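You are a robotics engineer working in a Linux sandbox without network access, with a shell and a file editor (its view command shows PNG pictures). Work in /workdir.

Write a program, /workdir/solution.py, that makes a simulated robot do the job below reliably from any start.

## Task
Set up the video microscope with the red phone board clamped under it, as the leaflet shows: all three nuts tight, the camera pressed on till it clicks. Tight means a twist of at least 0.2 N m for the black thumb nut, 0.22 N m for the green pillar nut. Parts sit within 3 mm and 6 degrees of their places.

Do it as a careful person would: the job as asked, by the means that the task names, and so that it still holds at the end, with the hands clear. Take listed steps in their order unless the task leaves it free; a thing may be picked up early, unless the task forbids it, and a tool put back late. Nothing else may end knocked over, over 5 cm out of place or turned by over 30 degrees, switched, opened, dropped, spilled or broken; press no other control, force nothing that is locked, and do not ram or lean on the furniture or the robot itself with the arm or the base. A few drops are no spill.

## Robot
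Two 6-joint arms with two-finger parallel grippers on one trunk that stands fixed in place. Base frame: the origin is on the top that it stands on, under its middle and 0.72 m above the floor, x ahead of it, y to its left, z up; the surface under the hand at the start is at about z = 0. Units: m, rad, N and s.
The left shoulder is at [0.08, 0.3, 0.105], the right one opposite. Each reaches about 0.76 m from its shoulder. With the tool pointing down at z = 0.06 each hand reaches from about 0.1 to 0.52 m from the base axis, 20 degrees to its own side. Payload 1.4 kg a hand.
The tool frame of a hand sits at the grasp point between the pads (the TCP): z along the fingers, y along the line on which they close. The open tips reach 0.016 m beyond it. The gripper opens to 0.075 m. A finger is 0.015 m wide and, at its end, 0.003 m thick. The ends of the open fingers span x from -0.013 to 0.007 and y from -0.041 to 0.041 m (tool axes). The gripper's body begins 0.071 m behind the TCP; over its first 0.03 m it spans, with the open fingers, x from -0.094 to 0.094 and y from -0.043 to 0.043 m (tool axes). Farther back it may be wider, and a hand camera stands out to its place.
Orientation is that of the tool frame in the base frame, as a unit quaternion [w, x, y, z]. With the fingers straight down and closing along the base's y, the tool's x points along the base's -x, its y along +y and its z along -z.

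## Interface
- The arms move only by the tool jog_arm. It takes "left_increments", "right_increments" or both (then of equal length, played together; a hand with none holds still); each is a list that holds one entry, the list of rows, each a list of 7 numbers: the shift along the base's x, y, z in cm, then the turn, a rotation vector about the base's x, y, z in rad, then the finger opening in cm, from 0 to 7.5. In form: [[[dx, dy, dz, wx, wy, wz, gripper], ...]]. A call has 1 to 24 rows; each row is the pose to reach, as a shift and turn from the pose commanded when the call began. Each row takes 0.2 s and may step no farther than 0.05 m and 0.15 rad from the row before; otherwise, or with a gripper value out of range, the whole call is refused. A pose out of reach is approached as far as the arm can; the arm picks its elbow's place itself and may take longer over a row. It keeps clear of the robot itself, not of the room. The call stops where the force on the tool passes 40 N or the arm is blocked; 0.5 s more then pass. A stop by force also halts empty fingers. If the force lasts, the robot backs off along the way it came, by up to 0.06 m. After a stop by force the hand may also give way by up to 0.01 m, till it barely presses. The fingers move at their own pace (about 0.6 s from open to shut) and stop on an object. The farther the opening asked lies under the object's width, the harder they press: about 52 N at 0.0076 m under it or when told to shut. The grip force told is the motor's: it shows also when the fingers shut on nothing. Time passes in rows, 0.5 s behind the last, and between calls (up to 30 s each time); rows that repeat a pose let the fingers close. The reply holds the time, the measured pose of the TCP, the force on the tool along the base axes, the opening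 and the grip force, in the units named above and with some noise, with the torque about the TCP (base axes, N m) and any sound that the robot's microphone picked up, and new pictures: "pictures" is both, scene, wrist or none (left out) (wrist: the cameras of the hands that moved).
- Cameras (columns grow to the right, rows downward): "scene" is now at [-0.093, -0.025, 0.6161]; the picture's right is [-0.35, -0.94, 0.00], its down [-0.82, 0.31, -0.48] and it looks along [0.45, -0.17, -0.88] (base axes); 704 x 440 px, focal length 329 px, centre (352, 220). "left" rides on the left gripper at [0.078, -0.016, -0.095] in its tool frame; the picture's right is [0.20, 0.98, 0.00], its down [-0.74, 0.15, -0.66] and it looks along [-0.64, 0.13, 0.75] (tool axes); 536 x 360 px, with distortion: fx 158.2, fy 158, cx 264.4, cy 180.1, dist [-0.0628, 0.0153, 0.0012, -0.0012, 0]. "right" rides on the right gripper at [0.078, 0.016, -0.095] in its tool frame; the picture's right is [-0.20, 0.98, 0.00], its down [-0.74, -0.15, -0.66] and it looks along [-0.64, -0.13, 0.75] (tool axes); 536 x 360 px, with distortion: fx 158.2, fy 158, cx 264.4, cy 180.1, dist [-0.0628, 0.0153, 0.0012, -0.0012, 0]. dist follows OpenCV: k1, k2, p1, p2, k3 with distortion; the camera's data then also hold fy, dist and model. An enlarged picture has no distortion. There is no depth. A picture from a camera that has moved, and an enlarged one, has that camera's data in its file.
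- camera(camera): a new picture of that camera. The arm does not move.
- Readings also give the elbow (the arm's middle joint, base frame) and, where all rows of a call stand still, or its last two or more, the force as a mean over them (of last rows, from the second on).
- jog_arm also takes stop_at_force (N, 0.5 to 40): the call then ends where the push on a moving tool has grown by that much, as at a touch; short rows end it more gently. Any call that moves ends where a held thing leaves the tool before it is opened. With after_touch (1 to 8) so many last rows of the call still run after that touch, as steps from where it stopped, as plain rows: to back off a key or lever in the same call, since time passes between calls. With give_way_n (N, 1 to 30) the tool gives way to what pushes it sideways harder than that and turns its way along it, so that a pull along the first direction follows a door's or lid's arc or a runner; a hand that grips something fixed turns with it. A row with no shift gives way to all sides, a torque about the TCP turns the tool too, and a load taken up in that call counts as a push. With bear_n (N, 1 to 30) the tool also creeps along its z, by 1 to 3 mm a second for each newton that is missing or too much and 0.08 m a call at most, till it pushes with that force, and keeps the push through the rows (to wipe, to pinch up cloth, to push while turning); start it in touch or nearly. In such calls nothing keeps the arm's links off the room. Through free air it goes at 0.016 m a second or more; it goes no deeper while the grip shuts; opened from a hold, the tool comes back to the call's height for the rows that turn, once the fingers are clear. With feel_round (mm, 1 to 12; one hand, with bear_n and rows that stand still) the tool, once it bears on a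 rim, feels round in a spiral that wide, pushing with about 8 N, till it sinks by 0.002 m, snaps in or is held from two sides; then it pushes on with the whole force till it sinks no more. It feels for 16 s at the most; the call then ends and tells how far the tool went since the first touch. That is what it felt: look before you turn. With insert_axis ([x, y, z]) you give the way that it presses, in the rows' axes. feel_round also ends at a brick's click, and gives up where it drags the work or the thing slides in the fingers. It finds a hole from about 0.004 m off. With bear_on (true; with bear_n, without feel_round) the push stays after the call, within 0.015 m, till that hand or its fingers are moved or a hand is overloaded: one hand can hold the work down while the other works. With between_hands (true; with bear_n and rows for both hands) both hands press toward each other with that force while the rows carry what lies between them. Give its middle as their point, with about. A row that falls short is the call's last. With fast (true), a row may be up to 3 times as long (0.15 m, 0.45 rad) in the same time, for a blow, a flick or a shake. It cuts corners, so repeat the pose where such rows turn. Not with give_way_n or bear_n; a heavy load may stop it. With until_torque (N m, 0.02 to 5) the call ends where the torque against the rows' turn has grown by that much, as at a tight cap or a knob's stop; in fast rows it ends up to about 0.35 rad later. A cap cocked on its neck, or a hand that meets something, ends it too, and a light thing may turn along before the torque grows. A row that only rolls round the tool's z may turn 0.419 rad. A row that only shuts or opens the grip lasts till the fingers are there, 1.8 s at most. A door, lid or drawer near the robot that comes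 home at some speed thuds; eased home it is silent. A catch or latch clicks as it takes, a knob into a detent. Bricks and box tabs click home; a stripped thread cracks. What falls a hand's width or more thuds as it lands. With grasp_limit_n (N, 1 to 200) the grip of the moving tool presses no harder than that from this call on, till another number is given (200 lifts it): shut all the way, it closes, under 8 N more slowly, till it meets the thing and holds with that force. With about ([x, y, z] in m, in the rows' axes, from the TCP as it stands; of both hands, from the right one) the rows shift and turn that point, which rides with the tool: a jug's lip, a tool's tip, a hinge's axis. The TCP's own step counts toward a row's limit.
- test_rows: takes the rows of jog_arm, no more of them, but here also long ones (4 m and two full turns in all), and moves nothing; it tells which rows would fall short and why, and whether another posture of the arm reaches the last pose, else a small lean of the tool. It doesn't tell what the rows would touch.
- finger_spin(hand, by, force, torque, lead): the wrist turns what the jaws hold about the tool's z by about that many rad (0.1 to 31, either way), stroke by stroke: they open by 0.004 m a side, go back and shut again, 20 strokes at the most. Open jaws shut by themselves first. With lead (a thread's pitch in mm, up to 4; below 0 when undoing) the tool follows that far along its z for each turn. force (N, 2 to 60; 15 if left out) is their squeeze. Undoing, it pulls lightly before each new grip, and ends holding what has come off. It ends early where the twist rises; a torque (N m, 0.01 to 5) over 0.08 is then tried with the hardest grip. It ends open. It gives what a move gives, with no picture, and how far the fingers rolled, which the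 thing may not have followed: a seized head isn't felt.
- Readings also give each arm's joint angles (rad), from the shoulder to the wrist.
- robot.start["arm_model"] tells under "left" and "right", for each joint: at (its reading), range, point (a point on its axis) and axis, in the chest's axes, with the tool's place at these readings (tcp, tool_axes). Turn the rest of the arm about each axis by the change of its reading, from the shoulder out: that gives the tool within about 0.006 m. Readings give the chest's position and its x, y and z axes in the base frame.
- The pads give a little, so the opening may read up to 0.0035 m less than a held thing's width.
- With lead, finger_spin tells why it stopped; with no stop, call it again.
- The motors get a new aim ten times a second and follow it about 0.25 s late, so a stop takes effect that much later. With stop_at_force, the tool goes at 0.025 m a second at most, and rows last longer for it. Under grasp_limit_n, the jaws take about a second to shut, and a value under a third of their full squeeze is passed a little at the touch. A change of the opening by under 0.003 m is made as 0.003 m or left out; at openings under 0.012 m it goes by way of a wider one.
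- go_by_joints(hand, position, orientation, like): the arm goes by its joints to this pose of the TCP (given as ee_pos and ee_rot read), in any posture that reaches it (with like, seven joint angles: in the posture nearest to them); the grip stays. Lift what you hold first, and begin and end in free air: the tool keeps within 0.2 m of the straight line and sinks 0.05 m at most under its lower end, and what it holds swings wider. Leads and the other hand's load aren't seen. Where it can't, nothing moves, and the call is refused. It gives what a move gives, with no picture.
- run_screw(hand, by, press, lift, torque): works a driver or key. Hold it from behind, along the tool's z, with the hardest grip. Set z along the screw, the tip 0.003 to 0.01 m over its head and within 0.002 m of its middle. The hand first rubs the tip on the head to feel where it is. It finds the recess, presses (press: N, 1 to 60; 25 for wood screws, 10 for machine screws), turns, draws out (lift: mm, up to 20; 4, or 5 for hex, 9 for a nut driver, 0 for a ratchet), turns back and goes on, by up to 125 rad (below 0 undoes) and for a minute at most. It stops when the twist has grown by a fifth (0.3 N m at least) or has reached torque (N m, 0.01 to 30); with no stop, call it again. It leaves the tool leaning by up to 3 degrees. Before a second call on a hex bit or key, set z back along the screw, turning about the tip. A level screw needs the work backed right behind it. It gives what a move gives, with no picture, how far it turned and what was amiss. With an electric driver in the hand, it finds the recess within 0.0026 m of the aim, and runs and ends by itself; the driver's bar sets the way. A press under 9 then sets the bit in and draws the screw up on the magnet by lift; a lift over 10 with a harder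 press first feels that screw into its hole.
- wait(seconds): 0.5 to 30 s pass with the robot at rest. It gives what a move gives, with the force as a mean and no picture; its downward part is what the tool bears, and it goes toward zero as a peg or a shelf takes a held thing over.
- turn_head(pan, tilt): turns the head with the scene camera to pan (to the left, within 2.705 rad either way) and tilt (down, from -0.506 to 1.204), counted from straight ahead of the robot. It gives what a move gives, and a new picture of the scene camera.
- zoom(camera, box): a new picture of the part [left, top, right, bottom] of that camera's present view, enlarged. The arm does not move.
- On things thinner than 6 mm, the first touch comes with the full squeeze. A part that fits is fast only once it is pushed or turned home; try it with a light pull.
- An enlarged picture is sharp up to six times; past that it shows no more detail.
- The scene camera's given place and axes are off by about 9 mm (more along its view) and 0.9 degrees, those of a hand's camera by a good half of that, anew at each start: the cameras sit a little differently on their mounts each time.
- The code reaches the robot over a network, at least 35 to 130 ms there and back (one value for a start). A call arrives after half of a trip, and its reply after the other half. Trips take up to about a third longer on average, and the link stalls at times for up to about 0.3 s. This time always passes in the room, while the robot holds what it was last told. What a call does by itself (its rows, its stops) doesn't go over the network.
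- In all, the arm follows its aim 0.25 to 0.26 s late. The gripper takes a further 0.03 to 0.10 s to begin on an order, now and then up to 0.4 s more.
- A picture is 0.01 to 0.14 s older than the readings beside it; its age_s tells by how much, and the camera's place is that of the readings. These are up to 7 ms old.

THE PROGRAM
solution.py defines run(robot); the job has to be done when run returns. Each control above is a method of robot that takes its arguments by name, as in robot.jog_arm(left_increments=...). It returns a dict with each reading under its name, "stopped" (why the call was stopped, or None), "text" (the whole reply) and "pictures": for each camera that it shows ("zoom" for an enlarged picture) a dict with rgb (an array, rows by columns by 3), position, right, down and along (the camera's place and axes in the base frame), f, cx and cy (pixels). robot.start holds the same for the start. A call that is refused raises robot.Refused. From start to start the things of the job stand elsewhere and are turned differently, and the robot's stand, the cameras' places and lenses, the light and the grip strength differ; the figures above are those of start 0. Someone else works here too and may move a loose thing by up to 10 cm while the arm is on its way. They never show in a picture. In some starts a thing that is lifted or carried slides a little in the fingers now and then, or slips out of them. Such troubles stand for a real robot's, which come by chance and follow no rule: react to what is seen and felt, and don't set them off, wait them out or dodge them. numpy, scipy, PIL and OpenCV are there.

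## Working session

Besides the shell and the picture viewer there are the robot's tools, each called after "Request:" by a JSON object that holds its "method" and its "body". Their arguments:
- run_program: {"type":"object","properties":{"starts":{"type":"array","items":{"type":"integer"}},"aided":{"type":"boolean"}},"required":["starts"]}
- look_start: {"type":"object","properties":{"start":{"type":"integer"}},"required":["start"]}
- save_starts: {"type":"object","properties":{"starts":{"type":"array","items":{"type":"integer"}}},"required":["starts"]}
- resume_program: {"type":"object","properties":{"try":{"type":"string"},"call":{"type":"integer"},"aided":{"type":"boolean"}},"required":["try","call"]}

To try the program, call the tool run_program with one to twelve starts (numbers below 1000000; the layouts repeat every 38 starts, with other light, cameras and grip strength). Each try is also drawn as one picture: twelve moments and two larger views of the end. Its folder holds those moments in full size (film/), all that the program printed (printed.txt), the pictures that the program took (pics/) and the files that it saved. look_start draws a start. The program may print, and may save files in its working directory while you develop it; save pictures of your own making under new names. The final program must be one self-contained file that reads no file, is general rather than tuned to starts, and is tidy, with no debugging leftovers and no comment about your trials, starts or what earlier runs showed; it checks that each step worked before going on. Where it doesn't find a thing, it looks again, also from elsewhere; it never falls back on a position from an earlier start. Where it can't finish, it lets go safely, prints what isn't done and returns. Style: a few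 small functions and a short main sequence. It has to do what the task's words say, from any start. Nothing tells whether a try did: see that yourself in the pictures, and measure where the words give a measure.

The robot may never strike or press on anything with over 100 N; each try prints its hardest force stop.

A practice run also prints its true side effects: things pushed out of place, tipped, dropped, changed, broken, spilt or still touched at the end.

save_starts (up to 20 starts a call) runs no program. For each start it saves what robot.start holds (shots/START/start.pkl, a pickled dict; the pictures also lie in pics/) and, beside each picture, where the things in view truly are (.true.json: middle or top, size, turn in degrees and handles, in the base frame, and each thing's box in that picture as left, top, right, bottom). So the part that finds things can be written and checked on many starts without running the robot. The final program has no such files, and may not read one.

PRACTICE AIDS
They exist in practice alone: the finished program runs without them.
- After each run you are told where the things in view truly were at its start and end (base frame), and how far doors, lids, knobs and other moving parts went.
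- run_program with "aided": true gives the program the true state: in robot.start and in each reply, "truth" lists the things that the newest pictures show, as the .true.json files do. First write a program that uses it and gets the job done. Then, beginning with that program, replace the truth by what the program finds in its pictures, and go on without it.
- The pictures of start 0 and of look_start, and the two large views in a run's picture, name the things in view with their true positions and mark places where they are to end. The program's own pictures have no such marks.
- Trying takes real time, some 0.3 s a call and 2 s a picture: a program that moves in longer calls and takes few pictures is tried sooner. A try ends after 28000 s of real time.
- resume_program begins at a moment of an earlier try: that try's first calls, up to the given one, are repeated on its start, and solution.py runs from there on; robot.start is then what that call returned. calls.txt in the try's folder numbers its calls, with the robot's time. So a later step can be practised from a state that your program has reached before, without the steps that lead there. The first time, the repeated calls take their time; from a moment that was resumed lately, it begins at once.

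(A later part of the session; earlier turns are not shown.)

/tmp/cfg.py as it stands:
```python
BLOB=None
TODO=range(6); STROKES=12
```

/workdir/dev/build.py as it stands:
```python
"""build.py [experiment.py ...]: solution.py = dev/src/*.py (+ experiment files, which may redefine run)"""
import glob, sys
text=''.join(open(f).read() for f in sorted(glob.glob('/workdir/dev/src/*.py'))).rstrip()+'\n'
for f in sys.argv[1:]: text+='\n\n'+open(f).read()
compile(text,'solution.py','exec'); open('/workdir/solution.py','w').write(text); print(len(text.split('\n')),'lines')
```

```bash
cd /workdir && ls dev dev/src dev/exp && wc -l dev/src/* && cat dev/exp/main1.py && cat dev/exp/dbg.py && cat dev/go.py
```

```text
dev:
build.py
ck.py
exp
go.py
kin0.py
lib.py
log.sh
mock.py
mont.py
shapes_par.py
src
stand_fit.pkl
stands.json
t_find.py
t_fing.py
t_fing2.py
t_kin.py
t_parts.py
t_plan.py
t_refit.py
t_stand.py
t_stands.py
truth.py
util.py

dev/exp:
arm0.py
dbg.py
e10.py
e12.py
e14.py
e19.py
e26.py
e28.py
main1.py

dev/src:
00_base.py
10_solid.py
15_models.py
20_vision.py
25_search.py
30_kin.py
40_belief.py
50_arm.py
60_bench.py
70_plan.py
80_survey.py
85_skills.py
90_main.py
   96 dev/src/00_base.py
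  116 dev/src/10_solid.py
  113 dev/src/15_models.py
  166 dev/src/20_vision.py
  110 dev/src/25_search.py
   49 dev/src/30_kin.py
   87 dev/src/40_belief.py
  225 dev/src/50_arm.py
  195 dev/src/60_bench.py
  210 dev/src/70_plan.py
  107 dev/src/80_survey.py
  153 dev/src/85_skills.py
   54 dev/src/90_main.py
 1681 total
def _trace(name,method):
    f=globals()[name]
    def g(*a,**k):
        arm=next(x for x in (*a,*[getattr(y,'parent',0) for y in a]) if isinstance(x,Arm)); part=next(x for x in a if isinstance(x,Part)); _s=getattr(arm,method); n=D.calls
        def send(*b,**kk):
            try: _s(*b,**kk)
            finally:
                e=gap(part.seat.T,part.T); e[5]=0; e[3:5]=np.cross(UP,part.T[:3,2])[:2]
                if name!='screw_down' or (D.calls-n)%8<2 and arm.opening==0: L(f'    {name}: off',fmt(e),'aim',gap(arm.T,arm.aimed)[:3].round(1),'F',arm.force,'T',arm.torque if name!='lower' else '',f'w {arm.width:.1f}')
        setattr(arm,method,send)
        try: return f(*a,**k)
        finally: delattr(arm,method)
    globals()[name]=g
_trace('lower','line'); _trace('screw_down','send'); _trace('press_on','send')
_choose=choose
def choose(bench,part):
    t=time.process_time(); plan,seat=_choose(bench,part); L('=====',part.name,plan_str(part,plan),'' if seat is part.seat else f'STOPOVER {seat.T[:2,3]}',f'cpu {time.process_time()-t:.0f}'); return plan,seat
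_fetch=fetch
def fetch(bench,part,plan): _fetch(bench,part,plan); L('in hand',fmt(gap(inv(plan.grasp),part.local)))
_check=check
def check(bench,part,plan):
    _check(bench,part,plan); L('RESULT',part.name,part.seated,fmt(gap(part.seat.T@plan.seat_turn,part.T)),*[f"TRUE {(1000*np.array(t['foot_top_z'])).round()}" for t in (bench.robot.camera(camera=plan.arm.hand).get('truth',[]) if TRUE else []) if TRUTH.get(t['name'],[0])[0]==key_of(part) and norm(1000*np.array(t['centre'])[:2]-part.middle[:2])<25])
_recover=recover
def recover(bench,part,plan):
    L('TROUBLE',traceback.format_exc().strip().split('\n')[-1][-150:],'in',[f.name for f in traceback.extract_tb(sys.exc_info()[2])]); D.troubles+=1
    if D.troubles>TROUBLES: raise RuntimeError('too many troubles')
    _recover(bench,part,plan)
def print(*a): pass
D.troubles=0; TRUE=True; TROUBLES=6; TODO=range(16)
def run(robot):
    robot=Spy(robot)
    try:
        if BLOB: bench,stand,parts=restore(robot,BLOB); D.calls=CALL; D.bench=bench
        else:
            D.bench=bench=Bench(robot); parts=kit(bench); stand=bench.stand
            for a in bench.arms: rise(a)
            survey_table(bench); calibrate(bench)
        for k,part in enumerate(parts):
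            if part.seated or k not in TODO: continue
            save(str(k),(bench,stand,parts)); install(bench,part)
        save('end',(bench,stand,parts))
        for a in bench.arms: bench.park(a)
        L('DONE')
    except Exception: L('=====',traceback.format_exc()); sys.stdout.write(traceback.format_exc()[-150:])
# ---- development instrumentation
import pickle, time, base64, zlib, traceback, sys
np.set_printoptions(precision=2,suppress=True,linewidth=200)
class D: calls=0; log=open('dbg.txt','w'); n=0; pics=True; truth={}; t=0; bench=None; last=None
def L(*a): print(f'[{D.calls} {D.t:.0f}s]',*a,file=D.log,flush=True)
class Spy:
    def __init__(s,r): s.__dict__['r']=r
    def __getattr__(s,k):
        f=getattr(s.r,k)
        if not callable(f) or k=='Refused': return f
        def g(**kw):
            o=f(**kw); D.calls+=1; D.t=o.get('time',D.t)
            if k!='zoom': D.last=o
            for t in o.get('truth',[]):
                c=1000*np.array(t['centre']); old=D.truth.setdefault(t['name'],[])
                if old and min(norm(c-u) for u in old)>12 and not any(a.held and key_of(a.held)==TRUTH.get(t['name'],[0])[0] for a in (D.bench.arms if D.bench else [])): L('MOVED',t['name'],c.round(),t['foot_top_z'])
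                if not old or min(norm(c-u) for u in old)>12: old.append(c)
            if o.get('stopped') or (k!='zoom' and any(w in o['text'] for w in ('sound','out of reach','click','thud','crack'))): L('TEXT',k,o.get('stopped'),'|',[l for l in o['text'].split('\n') if not l.startswith(('left','right','chest','head','time','stopped'))])
            return o
        return g
def overlay(view,items,others=()):
    im=np.clip(view.rgb,0,255).astype('u1')[:,:,::-1].copy()
    for k,(shape,T) in enumerate(items):
        e=Edges(view,shape,T,[it for j,it in enumerate(items) if j!=k]+list(others))
        if len(e.local)==0: continue
        px,off,w=e.peaks(T,5); good=(w*np.exp(-0.5*(off/1.3)**2)).max(1)>0.3
        for u,g in zip(px,good): cv2.circle(im,(int(round(u[0])),int(round(u[1]))),1,(0,255,0) if g else (0,0,255),-1)
    return im
def fmt(g): return '('+' '.join(f'{v:.1f}' for v in g[:3])+' | '+' '.join(f'{math.degrees(v):.1f}' for v in g[3:])+')'
_locate=locate
def locate(view,shape,T,cov,others):
    f=_locate(view,shape,T,cov,others); D.fit=(f,T,cov,others); return f
_see=Bench.see
def see(self,view,camera,thing,*a,**k):
    before=inv(camera.T)@thing.T; T0=thing.T
    ok=_see(self,view,camera,thing,*a,**k); f,T,cov,others=D.fit; D.n+=1
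    L(f'see#{D.n} {camera.name[0]} {thing.name}: {"ok" if ok else "NO"} sc {f.score:.2f} n {f.count} moved',fmt(gap(T,f.T)),'sd',fmt(np.sqrt(np.diag(cov))),f'px/mm {view.scale(thing.middle):.1f}')
    if ok and camera.name and thing.name!='fingers' and view.rgb.shape[1]<1000:
        nm=lambda sh: next((k for k,v in SHAPES.items() if v is sh),None) or ('fingers',sh.solids[0].corners[:,1].min()*2-6,1.5)
        with open('obs.pkl','ab') as fo: pickle.dump(dict(n=D.n,name=thing.name,shape=nm(thing.shape),cam=camera.name,jpg=cv2.imencode('.jpg',np.clip(view.rgb,0,255).astype('u1'),[1,95])[1],f=view.f,centre=view.centre,C=view.T,T=f.T,cov=cov,others=[(nm(sh),U) for sh,U in others]),fo)
    if D.pics:
        im=overlay(view,[(thing.shape,f.T)],others); cv2.putText(im,f'{D.n} {thing.name} {f.score:.2f}',(4,16),0,0.55,(255,0,255),2); cv2.imwrite(f's{D.n:04d}.jpg',im,[1,85])
    return ok
Bench.see=see
_find=Survey.find
def find(self,*a,**k):
    m,f=_find(self,*a,**k); L(f'  find merit {m:.2f}',f.T[:3,3].round() if f else None); return m,f
Survey.find=find
TRUTH={'teal board cradle':('cradle',90,(0,0)),'red phone board':('board',90,(0,0)),'gold board clamp':('clamp',-90,(0,-0.5)),'black thumb nut':('thumb',0,(0,0)),'green pillar nut':('green',0,(0,0)),
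'thick silver washer':('washer',0,(0,0)),'long black spacer':('long',0,(0,0)),'short orange spacer':('orange',0,(0,0)),'white ring lamp':('lamp',90,(-48.5,0)),'grey focus arm':('focus',90,(-47,0)),
'black monitor bracket':('bracket',90,(0,-64)),'black zoom lens':('lens',0,(0,0)),'blue microscope camera':('camera',0,(0,0)),'small white monitor':('monitor',90,(0,0))}
def truth_pose(t):
    n,dy,m=TRUTH[t['name']]; R=rz(math.radians(t['yaw']+dy)); p=1000*np.array(t['centre'],float); p[2]=1000*t['foot_top_z'][0]
    return n,pose(p-R@[m[0],m[1],0],R)
def key_of(p): return next((k for k in ('holder','cradle','board','clamp','thumb','green','washer','long','orange','lamp','focus','bracket','lens','camera','monitor') if k in p.name),'')
def compare(bench,things):
    tr=[truth_pose(t) for t in bench.robot.camera(camera='scene').get('truth',[]) if t['name'] in TRUTH]
    for p in things:
        c=[T for n,T in tr if n==key_of(p)]
        if c:
            T=min(c,key=lambda T:norm(T[:3,3]-p.T[:3,3])); e=gap(T,p.T); s=2*PI/p.symmetry; e[5]=(yaw_of(p.T)-yaw_of(T)+s/2)%s-s/2; e[3:5]=0
            L('TRUTH',p.name,'at',T[:3,3].round(),'err',fmt(e))
SHAPES={k:v for k,v in globals().items() if isinstance(v,Shape)}
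def save(name,state):
    import io
    class P(pickle.Pickler):
        def persistent_id(s,o):
            if isinstance(o,Spy): return 'robot'
            if isinstance(o,Shape): return next((k for k,v in SHAPES.items() if v is o),'STAND')
            if isinstance(o,dict) and hasattr(o.get('rgb'),'shape'): return ('lens',{k:(v if k!='rgb' else v.shape) for k,v in o.items()})
            if isinstance(o,Clutter): return ('clutter',o.height.astype('u1'))
            if type(o).__module__==Bench.__module__ and False: return None
            if isinstance(o,type) and o.__module__==Bench.__module__: return ('class',o.__name__)
    f=io.BytesIO(); P(f,2).dump(state); open(f'ck_{name}_{D.calls}.z','wb').write(zlib.compress(f.getvalue())); L('CHECKPOINT',name,D.calls)
def restore(robot,blob):
    import io
    cache={}
    class U(pickle.Unpickler):
        def persistent_load(s,i):
            if i=='robot': return robot
            if isinstance(i,str): return SHAPES[i]
            if i[0]=='class': return globals()[i[1]]
            if i[0]=='lens': return dict(i[1],rgb=np.zeros(i[1]['rgb'],'u1'))
            c=Clutter.__new__(Clutter); c.height=i[1].astype(int); c.room=c.CELL*ndimage.distance_transform_edt(np.arange(c.COUNT[2])>=c.height[...,None]).astype(np.float32); return c
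    bench,stand,parts=U(io.BytesIO(zlib.decompress(base64.b64decode(blob)))).load()
    class B:
        belief=Belief(); things=[]
        def add(s,t): s.things.append(t); return t
    b=B(); b.stand=b.add(Thing(b.belief,'stand',STAND)); bench.stand=stand
    for t in bench.things: t.__dict__.setdefault('seated',False)
    for p,n in zip(parts,kit(b)):
        host=p.seat.host; p.pinches=n.pinches; p.seat=replace(n.seat,host=host)
        for k,v in n.__dict__.items(): p.__dict__.setdefault(k,v)
    return bench,stand,parts
def errs(bench):
    for a in bench.arms: L(a.hand,'joint err mrad',(a.errors[:6]*1000).round(),'sd',(1000*np.sqrt(np.diag(bench.belief.P)[a.slot][:6])).round(),'cam',a.camera.local[:3,3])
    L('head',fmt(gap(np.eye(4),bench.head.local)))

_settle=Arm.settle
def settle(self,T,*a,**k):
    n=D.calls; _settle(self,T,*a,**k); L('  settle',self.hand[0],D.calls-n,'calls, miss',fmt(gap(T,self.T)),'F',self.force)
Arm.settle=settle
_grip=Arm.grip
def grip(self,*a,**k):
    _grip(self,*a,**k); L('  grip',a,f'width {self.width:.1f} squeeze {self.squeeze}')
Arm.grip=grip
def plan_str(part,pl): return f"{pl.arm.hand} pinch {part.pinches.index(pl.pinch)} tilt {math.degrees(math.asin(-pl.grasp[2,0])):.0f} drop {pl.drop:.0f} sweep {math.degrees(pl.sweep):.0f} cost {pl.cost:.1f}"
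def snap(bench,name,pts,cam=None):
    v=(cam or bench.head).zoom(pts,15); cv2.imwrite(name+'.jpg',np.clip(v.rgb,0,255).astype('u1')[:,:,::-1])
"""go.py MAIN 'python settings' [checkpoint file]"""
import sys,base64,subprocess,re
t='BLOB=None\n'
if len(sys.argv)>3: t=f"BLOB={base64.b64encode(open(sys.argv[3],'rb').read())!r}\nCALL={re.findall(r'_(\d+)\.z',sys.argv[3])[0]}\n"
open('/tmp/cfg.py','w').write(t+sys.argv[2]+'\n')
subprocess.run(['python3','/workdir/dev/build.py','/workdir/dev/exp/dbg.py',f'/workdir/dev/exp/{sys.argv[1]}.py','/tmp/cfg.py'])
```

```bash
cd /workdir && cat dev/src/00_base.py dev/src/10_solid.py dev/src/15_models.py
```

```text
"""Sets up the video microscope as its leaflet shows.

Every part has a small solid model. Its place is found by fitting that model's edges to enlarged pictures, both
where it lies and in the fingers, and it is then steered onto its seat relative to the stand seen in the same view.
Lengths are in mm, angles in rad; poses are 4 x 4 matrices in the base frame.
"""
import math
from dataclasses import dataclass, replace
from functools import lru_cache
from itertools import product

import cv2
import numpy as np
from scipy import ndimage
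from scipy.sparse.csgraph import dijkstra
from scipy.spatial.transform import Rotation

PI = math.pi
UP = np.array([0.0, 0.0, 1.0])


class Trouble(Exception):
    """A step did not work out."""


# ---------------------------------------------------------------- poses

def rx(a):
    c, s = math.cos(a), math.sin(a)
    return np.array([[1, 0, 0], [0, c, -s], [0, s, c]])


def ry(a):
    c, s = math.cos(a), math.sin(a)
    return np.array([[c, 0, s], [0, 1, 0], [-s, 0, c]])


def rz(a):
    c, s = math.cos(a), math.sin(a)
    return np.array([[c, -s, 0], [s, c, 0], [0, 0, 1]])


def rot(vector):
    return cv2.Rodrigues(np.array(vector, float))[0]


def rotvec(R):
    return Rotation.from_matrix(R).as_rotvec()


def pose(p=(0, 0, 0), R=None):
    T = np.eye(4)
    T[:3, 3] = p
    if R is not None:
        T[:3, :3] = R
    return T


def inv(T):
    return pose(-T[:3, :3].T @ T[:3, 3], T[:3, :3].T)


def apply(T, points):
    return np.asarray(points) @ T[:3, :3].T + T[:3, 3]


def moved(T, d):
    """T shifted by d[:3] and turned about its own origin by d[3:], both in the axes that T is given in."""
    return pose(T[:3, 3] + d[:3], rot(d[3:]) @ T[:3, :3])


def gap(A, B):
    """The move that takes A to B."""
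    return np.r_[B[:3, 3] - A[:3, 3], rotvec(B[:3, :3] @ A[:3, :3].T)]


def lifted(T, height):
    return pose(T[:3, 3] + UP * height, T[:3, :3])


def yaw_of(T):
    return math.atan2(T[1, 0] - T[0, 1], T[0, 0] + T[1, 1])


def norm(v):
    return float(np.linalg.norm(v))


def unit(v):
    return v / np.maximum(np.linalg.norm(v, axis=-1, keepdims=True), 1e-9)


def dots(a, b):
    return np.einsum('...i,...i->...', a, b)


# ---------------------------------------------------------------- solids

def rect(x0, x1, y0, y1, radius=0.0):
    """A rectangle's outline, anticlockwise, with corners of that radius."""
    x0, x1 = sorted((x0, x1))
    y0, y1 = sorted((y0, y1))
    arc = np.linspace(0, PI / 2, 5 if radius > 3 else 4 if radius else 1)
    corners = (x1 - radius, y1 - radius), (x0 + radius, y1 - radius), (x0 + radius, y0 + radius), (x1 - radius, y0 + radius)
    return np.array([(x + radius * math.cos(a + k * PI / 2), y + radius * math.sin(a + k * PI / 2))
                     for k, (x, y) in enumerate(corners) for a in arc])


def square(side, radius=0.0, x=0.0):
    return rect(x - side / 2, x + side / 2, -side / 2, side / 2, radius)


def disc(radius, x=0.0, y=0.0):
    count = 16 if radius < 6 else 32
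    a = np.arange(count) * 2 * PI / count
    return np.c_[np.cos(a), np.sin(a)] * radius * (1 + (PI / count) ** 2 / 3) + (x, y)


class Solid:
    """A convex block between two heights, with holes (outline, floor height) going down from its top."""

    def __init__(self, outline, z0, z1, colour, top=None, holes=(), fillet=0.0, at=None, edges=True, metal=False):
        self.at = np.eye(4) if at is None else at
        self.colour, self.fillet, self.metal, self.rims = np.array(colour, float), fillet, metal, []
        self.corners, self.planes = self.block(outline, outline if top is None else top, z0, z1, 1)
        self.holes = [self.block(hole, hole, floor, z1, -1, floor <= z0)[1] for hole, floor in holes]
        self.middle = (self.corners.max(0) + self.corners.min(0)) / 2
        self.radius = np.linalg.norm(self.corners - self.middle, axis=1).max()
        if not edges:
            self.rims = []

    def block(self, lower, upper, z0, z1, sign, through=True):
        """Corners and planes of the block (sign 1) or of a hole (-1); its edges are added to self.rims."""
        lo, hi = (apply(self.at, np.c_[outline, np.full(len(outline), z)]) for outline, z in ((lower, z0), (upper, z1)))
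        lo_next, hi_next = np.roll(lo, -1, 0), np.roll(hi, -1, 0)
        sides = unit(np.cross(hi_next - lo, hi - lo_next))
        up = np.tile(self.at[:3, 2], (len(lo), 1))
        self.rims.append((hi, hi_next, up, sign * sides))
        if through:
            self.rims.append((lo, lo_next, -up, sign * sides))
        if sign > 0:
            self.rims.append((lo, hi, sides, np.roll(sides, 1, 0)))
        normals = np.r_[sides, up[:1], -up[:1]]
        extra = 0.01 * (sign < 0)
        return np.r_[lo, hi], (normals, np.r_[dots(sides, lo + hi_next) / 2, up[0] @ hi[0] + extra, extra - up[0] @ lo[0]])

    def hit(self, origin, rays):
        """Depth, surface normal and whether that is inside a hole, for rays from one origin."""
        def span(planes):
            normals, offsets = planes
            slope = rays @ normals.T
            t = (offsets - normals @ origin) / np.where(np.abs(slope) < 1e-9, 1e-9, slope)
            enter, leave = np.where(slope < 0, t, -np.inf), np.where(slope >= 0, t, np.inf)
            return enter.max(1), leave.min(1), normals[enter.argmax(1)], normals[leave.argmin(1)]

        near, far, normal, _ = span(self.planes)
        inner = np.zeros(len(rays), bool)
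        for hole in self.holes:
            enter, leave, _, wall = span(hole)
            inside = (enter <= near) & (near < leave)
            near, normal, inner = np.where(inside, leave, near), np.where(inside[:, None], -wall, normal), inner | inside
        return np.where((near < far) & (near > 0), near, np.inf), normal, inner


class Shape:
    """A thing made of solids, with points spread along all their edges."""

    def __init__(self, solids, spacing=1.2):
        self.solids = solids
        self.corners = np.concatenate([s.corners for s in solids])
        self.lo, self.hi = self.corners.min(0), self.corners.max(0)
        self.middle, self.radius = (self.lo + self.hi) / 2, norm(self.hi - self.lo) / 2
        self.centres, self.radii = np.array([s.middle for s in solids]), np.array([s.radius for s in solids])
        self.normals, self.offsets = (np.concatenate(column) for column in zip(*[s.planes for s in solids]))
        self.starts = np.cumsum([0] + [len(s.planes[1]) for s in solids[:-1]])
        rims = [(*rim, np.full(len(rim[0]), s.fillet), np.full(len(rim[0]), s.metal)) for s in solids for rim in s.rims]
        if rims:
            a, b, n1, n2, fillet, metal = (np.concatenate(column) for column in zip(*rims))
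            length = np.linalg.norm(b - a, axis=1)
            count = np.clip(length / spacing + 0.637, 1, 48).astype(int)
            edge = np.repeat(np.arange(len(a)), count)
            share = (np.arange(len(edge)) - np.repeat(np.cumsum(count) - count, count) + 0.5) / count[edge]
            self.points = a[edge] + (b - a)[edge] * share[:, None]
            self.along, self.n1, self.n2 = unit(b - a)[edge], n1[edge], n2[edge]
            self.fillet, self.metal, self.length = fillet[edge], metal[edge], (length / count)[edge]

    def distance(self, points):
        """How far the points are from it at least; its holes count as filled."""
        return np.maximum.reduceat(points @ self.normals.T - self.offsets, self.starts, axis=1).min(1)


TABLE_COLOUR = np.array([134.0, 158.0, 149.0])


def cast(scene, origin, rays):
    """Depth, rough colour and index in the scene (a list of (shape, pose); -1 is the table) that the rays meet."""
    depth, colour = np.full(len(rays), np.inf), np.tile(TABLE_COLOUR, (len(rays), 1))
    owner = np.full(len(rays), -1)
    for index, (shape, T) in enumerate(scene):
        o, d = (origin - T[:3, 3]) @ T[:3, :3], rays @ T[:3, :3]
        toward = shape.centres - o
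        near = (d @ toward.T) ** 2 > dots(toward, toward) - shape.radii ** 2
        for k in np.flatnonzero(near.any(0)):
            rows = np.flatnonzero(near[:, k])
            t, normal, inner = shape.solids[k].hit(o, d[rows])
            first = t < depth[rows]
            shade = (0.58 + 0.42 * (normal[first] @ T[2, :3])) * np.where(inner[first], 0.6, 1)
            rows = rows[first]
            depth[rows], colour[rows], owner[rows] = t[first], shape.solids[k].colour * shade[:, None], index
    return depth, colour, owner


# ---------------------------------------------------------------- the kit

WHITE, BLACK, STEEL, GREY = (228, 230, 230), (62, 62, 68), (185, 188, 194), (118, 125, 145)
TEAL, RED, GOLD, ORANGE = (60, 160, 175), (160, 65, 65), (205, 172, 76), (210, 110, 55)
GREEN, BLUE, YELLOW, BRIGHT = (40, 140, 72), (35, 85, 190), (235, 215, 95), (250, 255, 255)
PILLAR_X, PILLAR_TOP, STUD_Y, STUD_TOP = 83.0, 199.0, 66.0, 46.5


def corner_guides(inner, outer, start, z0, z1, colour):
    """The four L-shaped guides round a seat."""
    legs = (inner[0], outer[0], start[1], outer[1]), (start[0], outer[0], inner[1], outer[1])
    return [Solid(rect(sx * x0, sx * x1, sy * y0, sy * y1), z0, z1, colour, fillet=0.3)
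            for sx in (1, -1) for sy in (1, -1) for x0, x1, y0, y1 in legs]


def pin(radius, x, y, z0, z1):
    return Solid(disc(radius, x, y), z0, z1, STEEL, edges=False)


def sleeve(height, colour):
    return Solid(square(30, 2), 0, height, colour, holes=[(square(20.5), 0)], fillet=0.1)


def nut(radius, hub, bore, colour):
    return Shape([Solid(disc(radius), 5, 15, colour, holes=[(disc(bore), 0)], fillet=0.3), Solid(disc(hub), 0, 5, colour)])


def stand_shape():
    """Its origin is on the table under the middle of the board's seat, and x points at the pillar."""
    solids = [Solid(rect(-55, 105, -100, 100, 10), 0, 16, WHITE, fillet=1.5),
              *corner_guides((29.2, 52.7), (31.5, 55.5), (16.5, 40.5), 16, 20.6, BLACK),
              Solid(square(20, 0, PILLAR_X), 16, 172, (235, 238, 242), metal=True),
              Solid(square(20, 0, PILLAR_X), 172, 177, (200, 203, 210), top=square(14, 0, PILLAR_X), edges=False),
              pin(4, PILLAR_X, 0, 177, PILLAR_TOP)]
    for side in (1, -1):
        solids += [Solid(rect(-10, 10, 57.1 * side, 90 * side), 16, 22.6, BLACK, fillet=0.3),
                   pin(3, 0, STUD_Y * side, 22.6, STUD_TOP), pin(2.5, 0, 83 * side, 22.6, 30)]
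    return Shape(solids)


STAND = stand_shape()
CRADLE = Shape([Solid(rect(-28, 28, -52, 52, 3), 0, 5, TEAL, fillet=0.3),
                *corner_guides((20.25, 46.2), (23.4, 49.4), (13.3, 39.2), 5, 7, TEAL)])
BOARD = Shape([Solid(rect(-19.9, 19.9, -46, 46, 1.5), 0, 1.7, RED, fillet=0.2), Solid(rect(-14.3, 15.1, 11.7, 35.5), 1.7, 2.6, STEEL),
               Solid(rect(2.5, 15.2, -12.3, 6.6), 1.7, 2.6, STEEL), Solid(rect(-12.8, 1.4, -30.4, -15.9), 1.7, 2.2, BLACK)])
CLAMP = Shape([Solid(rect(-10, 10, -25, 24), 0, 8, GOLD, holes=[(disc(3.6), 0), (disc(3, 0, 17), 0)], fillet=0.3)])
THUMB_NUT, PILLAR_NUT = nut(13.1, 8, 3.3, BLACK), nut(17.1, 11, 4.3, GREEN)
LONG_SPACER, SHORT_SPACER = Shape([sleeve(55, BLACK)]), Shape([sleeve(20, ORANGE)])
WASHER = Shape([Solid(disc(16), 0, 5, (195, 198, 208), holes=[(disc(4.6), 0)], fillet=0.3)])
LAMP = Shape([sleeve(22, WHITE), Solid(rect(-56, -15, -8, 8), 0, 12, WHITE, fillet=0.8),
              Solid(disc(29, -PILLAR_X), 0, 16, WHITE, holes=[(disc(18.9, -PILLAR_X), 0)], fillet=0.5),
              Solid(disc(26.9, -PILLAR_X), 16, 16.2, YELLOW, holes=[(disc(20.9, -PILLAR_X), 16)])])
FOCUS_ARM = Shape([sleeve(40, GREY), Solid(rect(-42, -15, -13, 13), 0, 40, GREY, fillet=1.5),
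                   Solid(rect(-60, -42, -9, 9), 0, 18, GREY, fillet=0.5),
                   Solid(disc(26, -PILLAR_X), 0, 18, GREY, holes=[(disc(18.4, -PILLAR_X), 0)], fillet=0.1),
                   Solid(disc(12), -25, 25, BLACK, at=pose((-29, 0, 22), rx(PI / 2)))])
BRACKET = Shape([sleeve(24, BLACK), Solid(rect(-8, 8, -26, -15), 0, 24, BLACK, fillet=0.5),
                 Solid(rect(-10.4, 10.4, -143, -26), 0, 24, BLACK, holes=[(rect(-7.6, 7.6, -140, -28.6), 5)], fillet=0.3)])
LENS = Shape([Solid(disc(18), 0, 35, BLACK), Solid(disc(22), 35, 66.8, BLACK), Solid(disc(22), 66.8, 69.4, BRIGHT),
              Solid(disc(22), 69.4, 75.5, BLACK, fillet=0.3), Solid(disc(12.4), 75.5, 84, BLACK),
              Solid(disc(12.4), 84, 86, STEEL, top=disc(9.7)), Solid(disc(9), 86, 86.1, (45, 55, 125))])
CAMERA = Shape([Solid(disc(22), 0, 26.1, BLUE), Solid(disc(22), 26.1, 27.6, BRIGHT), Solid(disc(22), 27.6, 36, BLUE),
                Solid(disc(22), 36, 40, BLUE, top=disc(19)), Solid(disc(12), 40, 40.1, (80, 80, 88))])
MONITOR = Shape([Solid(rect(-7, 7, -55, 55), 0, 78, WHITE, fillet=2), Solid(rect(-7.2, -7, -48.8, 48.8), 23.9, 73.7, (55, 65, 62))])
BLOCK = Shape([Solid(rect(-13, 13, -42, 42, 3), 0, 8, BLACK, fillet=0.5)])
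HOLDER = Shape([Solid(rect(-18, 18, -40, 40, 2), 0, 4, BLACK, fillet=0.4),
                *[Solid(rect(7.7 * side, 11 * side, -35, 35), 4, 17, BLACK, fillet=0.4) for side in (1, -1)]])


# ---------------------------------------------------------------- the robot's own shape

FINGER = np.array([[-62, -95, 3.5, 30], [-45, -59.5, 3, 21.9], [-10.9, -27.8, 0.4, 7.8], [16, -5.3, 0, 3.2]])
FINGER_EDGE, TIP = 7.0, 16.0        # FINGER's rows: z, least x, inner and outer face; its other edge is straight


@lru_cache(maxsize=64)
def fingers(opening, grown=0.0):
    """The two fingers in the tool frame."""
    solids = []
    for side in (1, -1):
        levels = [rect(x - grown, FINGER_EDGE + grown, side * (opening / 2 + inner), side * (opening / 2 + outer + grown))
                  for _, x, inner, outer in FINGER]
        solids += [Solid(levels[k], FINGER[k, 0], FINGER[k + 1, 0] + grown * (k == 2), (50, 50, 54), top=levels[k + 1],
                         fillet=0.8, edges=k > 0 and not grown) for k in range(3)]
    return Shape(solids)


def bar(radius, z0, z1, x=0.0, y=0.0, at=None):
    return Solid(square(2 * radius, radius / 2) + (x, y), z0, z1, BLACK, at=at, edges=False)


PALM = Shape([Solid(rect(-99, 9, -48, 48), -112, -60, BLACK, edges=False), bar(33, -170, -112, -44), bar(44, -255, -165, -44),
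              Solid(rect(9, 100, -28, 28), -122, -97, BLACK, edges=False)])
UPPER_LINK, FORE_LINK = Shape([bar(36, -32, 190), bar(50, 190, 305)]), Shape([bar(36, -25, 285, -55)])
FOOT = Shape([bar(40, 0, 135), Solid(rect(-37, 37, -101, 101), 0, 8, BLACK, edges=False)])
MAST = Shape([bar(54, 0, 15), bar(38, 15, 70), bar(24, 50, 560, at=pose(R=ry(-0.31)))]), pose((14, 0, 0))


@lru_cache(maxsize=64)
def hand_balls(opening):
    """Balls (x, y, z, radius) that fill the gripper and its camera, in the tool frame."""
    balls = []
    for z in (14.4, 9, 2, -6, -15, -25, -37, -50):
        x, inner, outer = (np.interp(z, FINGER[:, 0], FINGER[:, k]) for k in (1, 2, 3))
        r = (outer - inner) / 2
        balls += [(u, side * (opening / 2 + inner + r), z, r) for side in (1, -1)
                  for u in np.linspace(x + r, FINGER_EDGE - r, 3 if z > 0 else 5)]
    balls += [(x, y, -77, 15) for x in np.linspace(-82, -8, 5) for y in (-30, -10, 10, 30)]
    balls += [(x, side * (opening / 2 + 16), -64, 12) for x in (-83, -44, -5) for side in (1, -1)]
    balls += [(-44, 0, -112, 32), (-44, 0, -145, 32), (-82, 0, -102, 14), (-44, 0, -180, 44)]
    return np.array(balls + [(85, 16, -104, 19), (85, -16, -104, 19), (58, 0, -110, 17), (26, 0, -110, 14)])
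```

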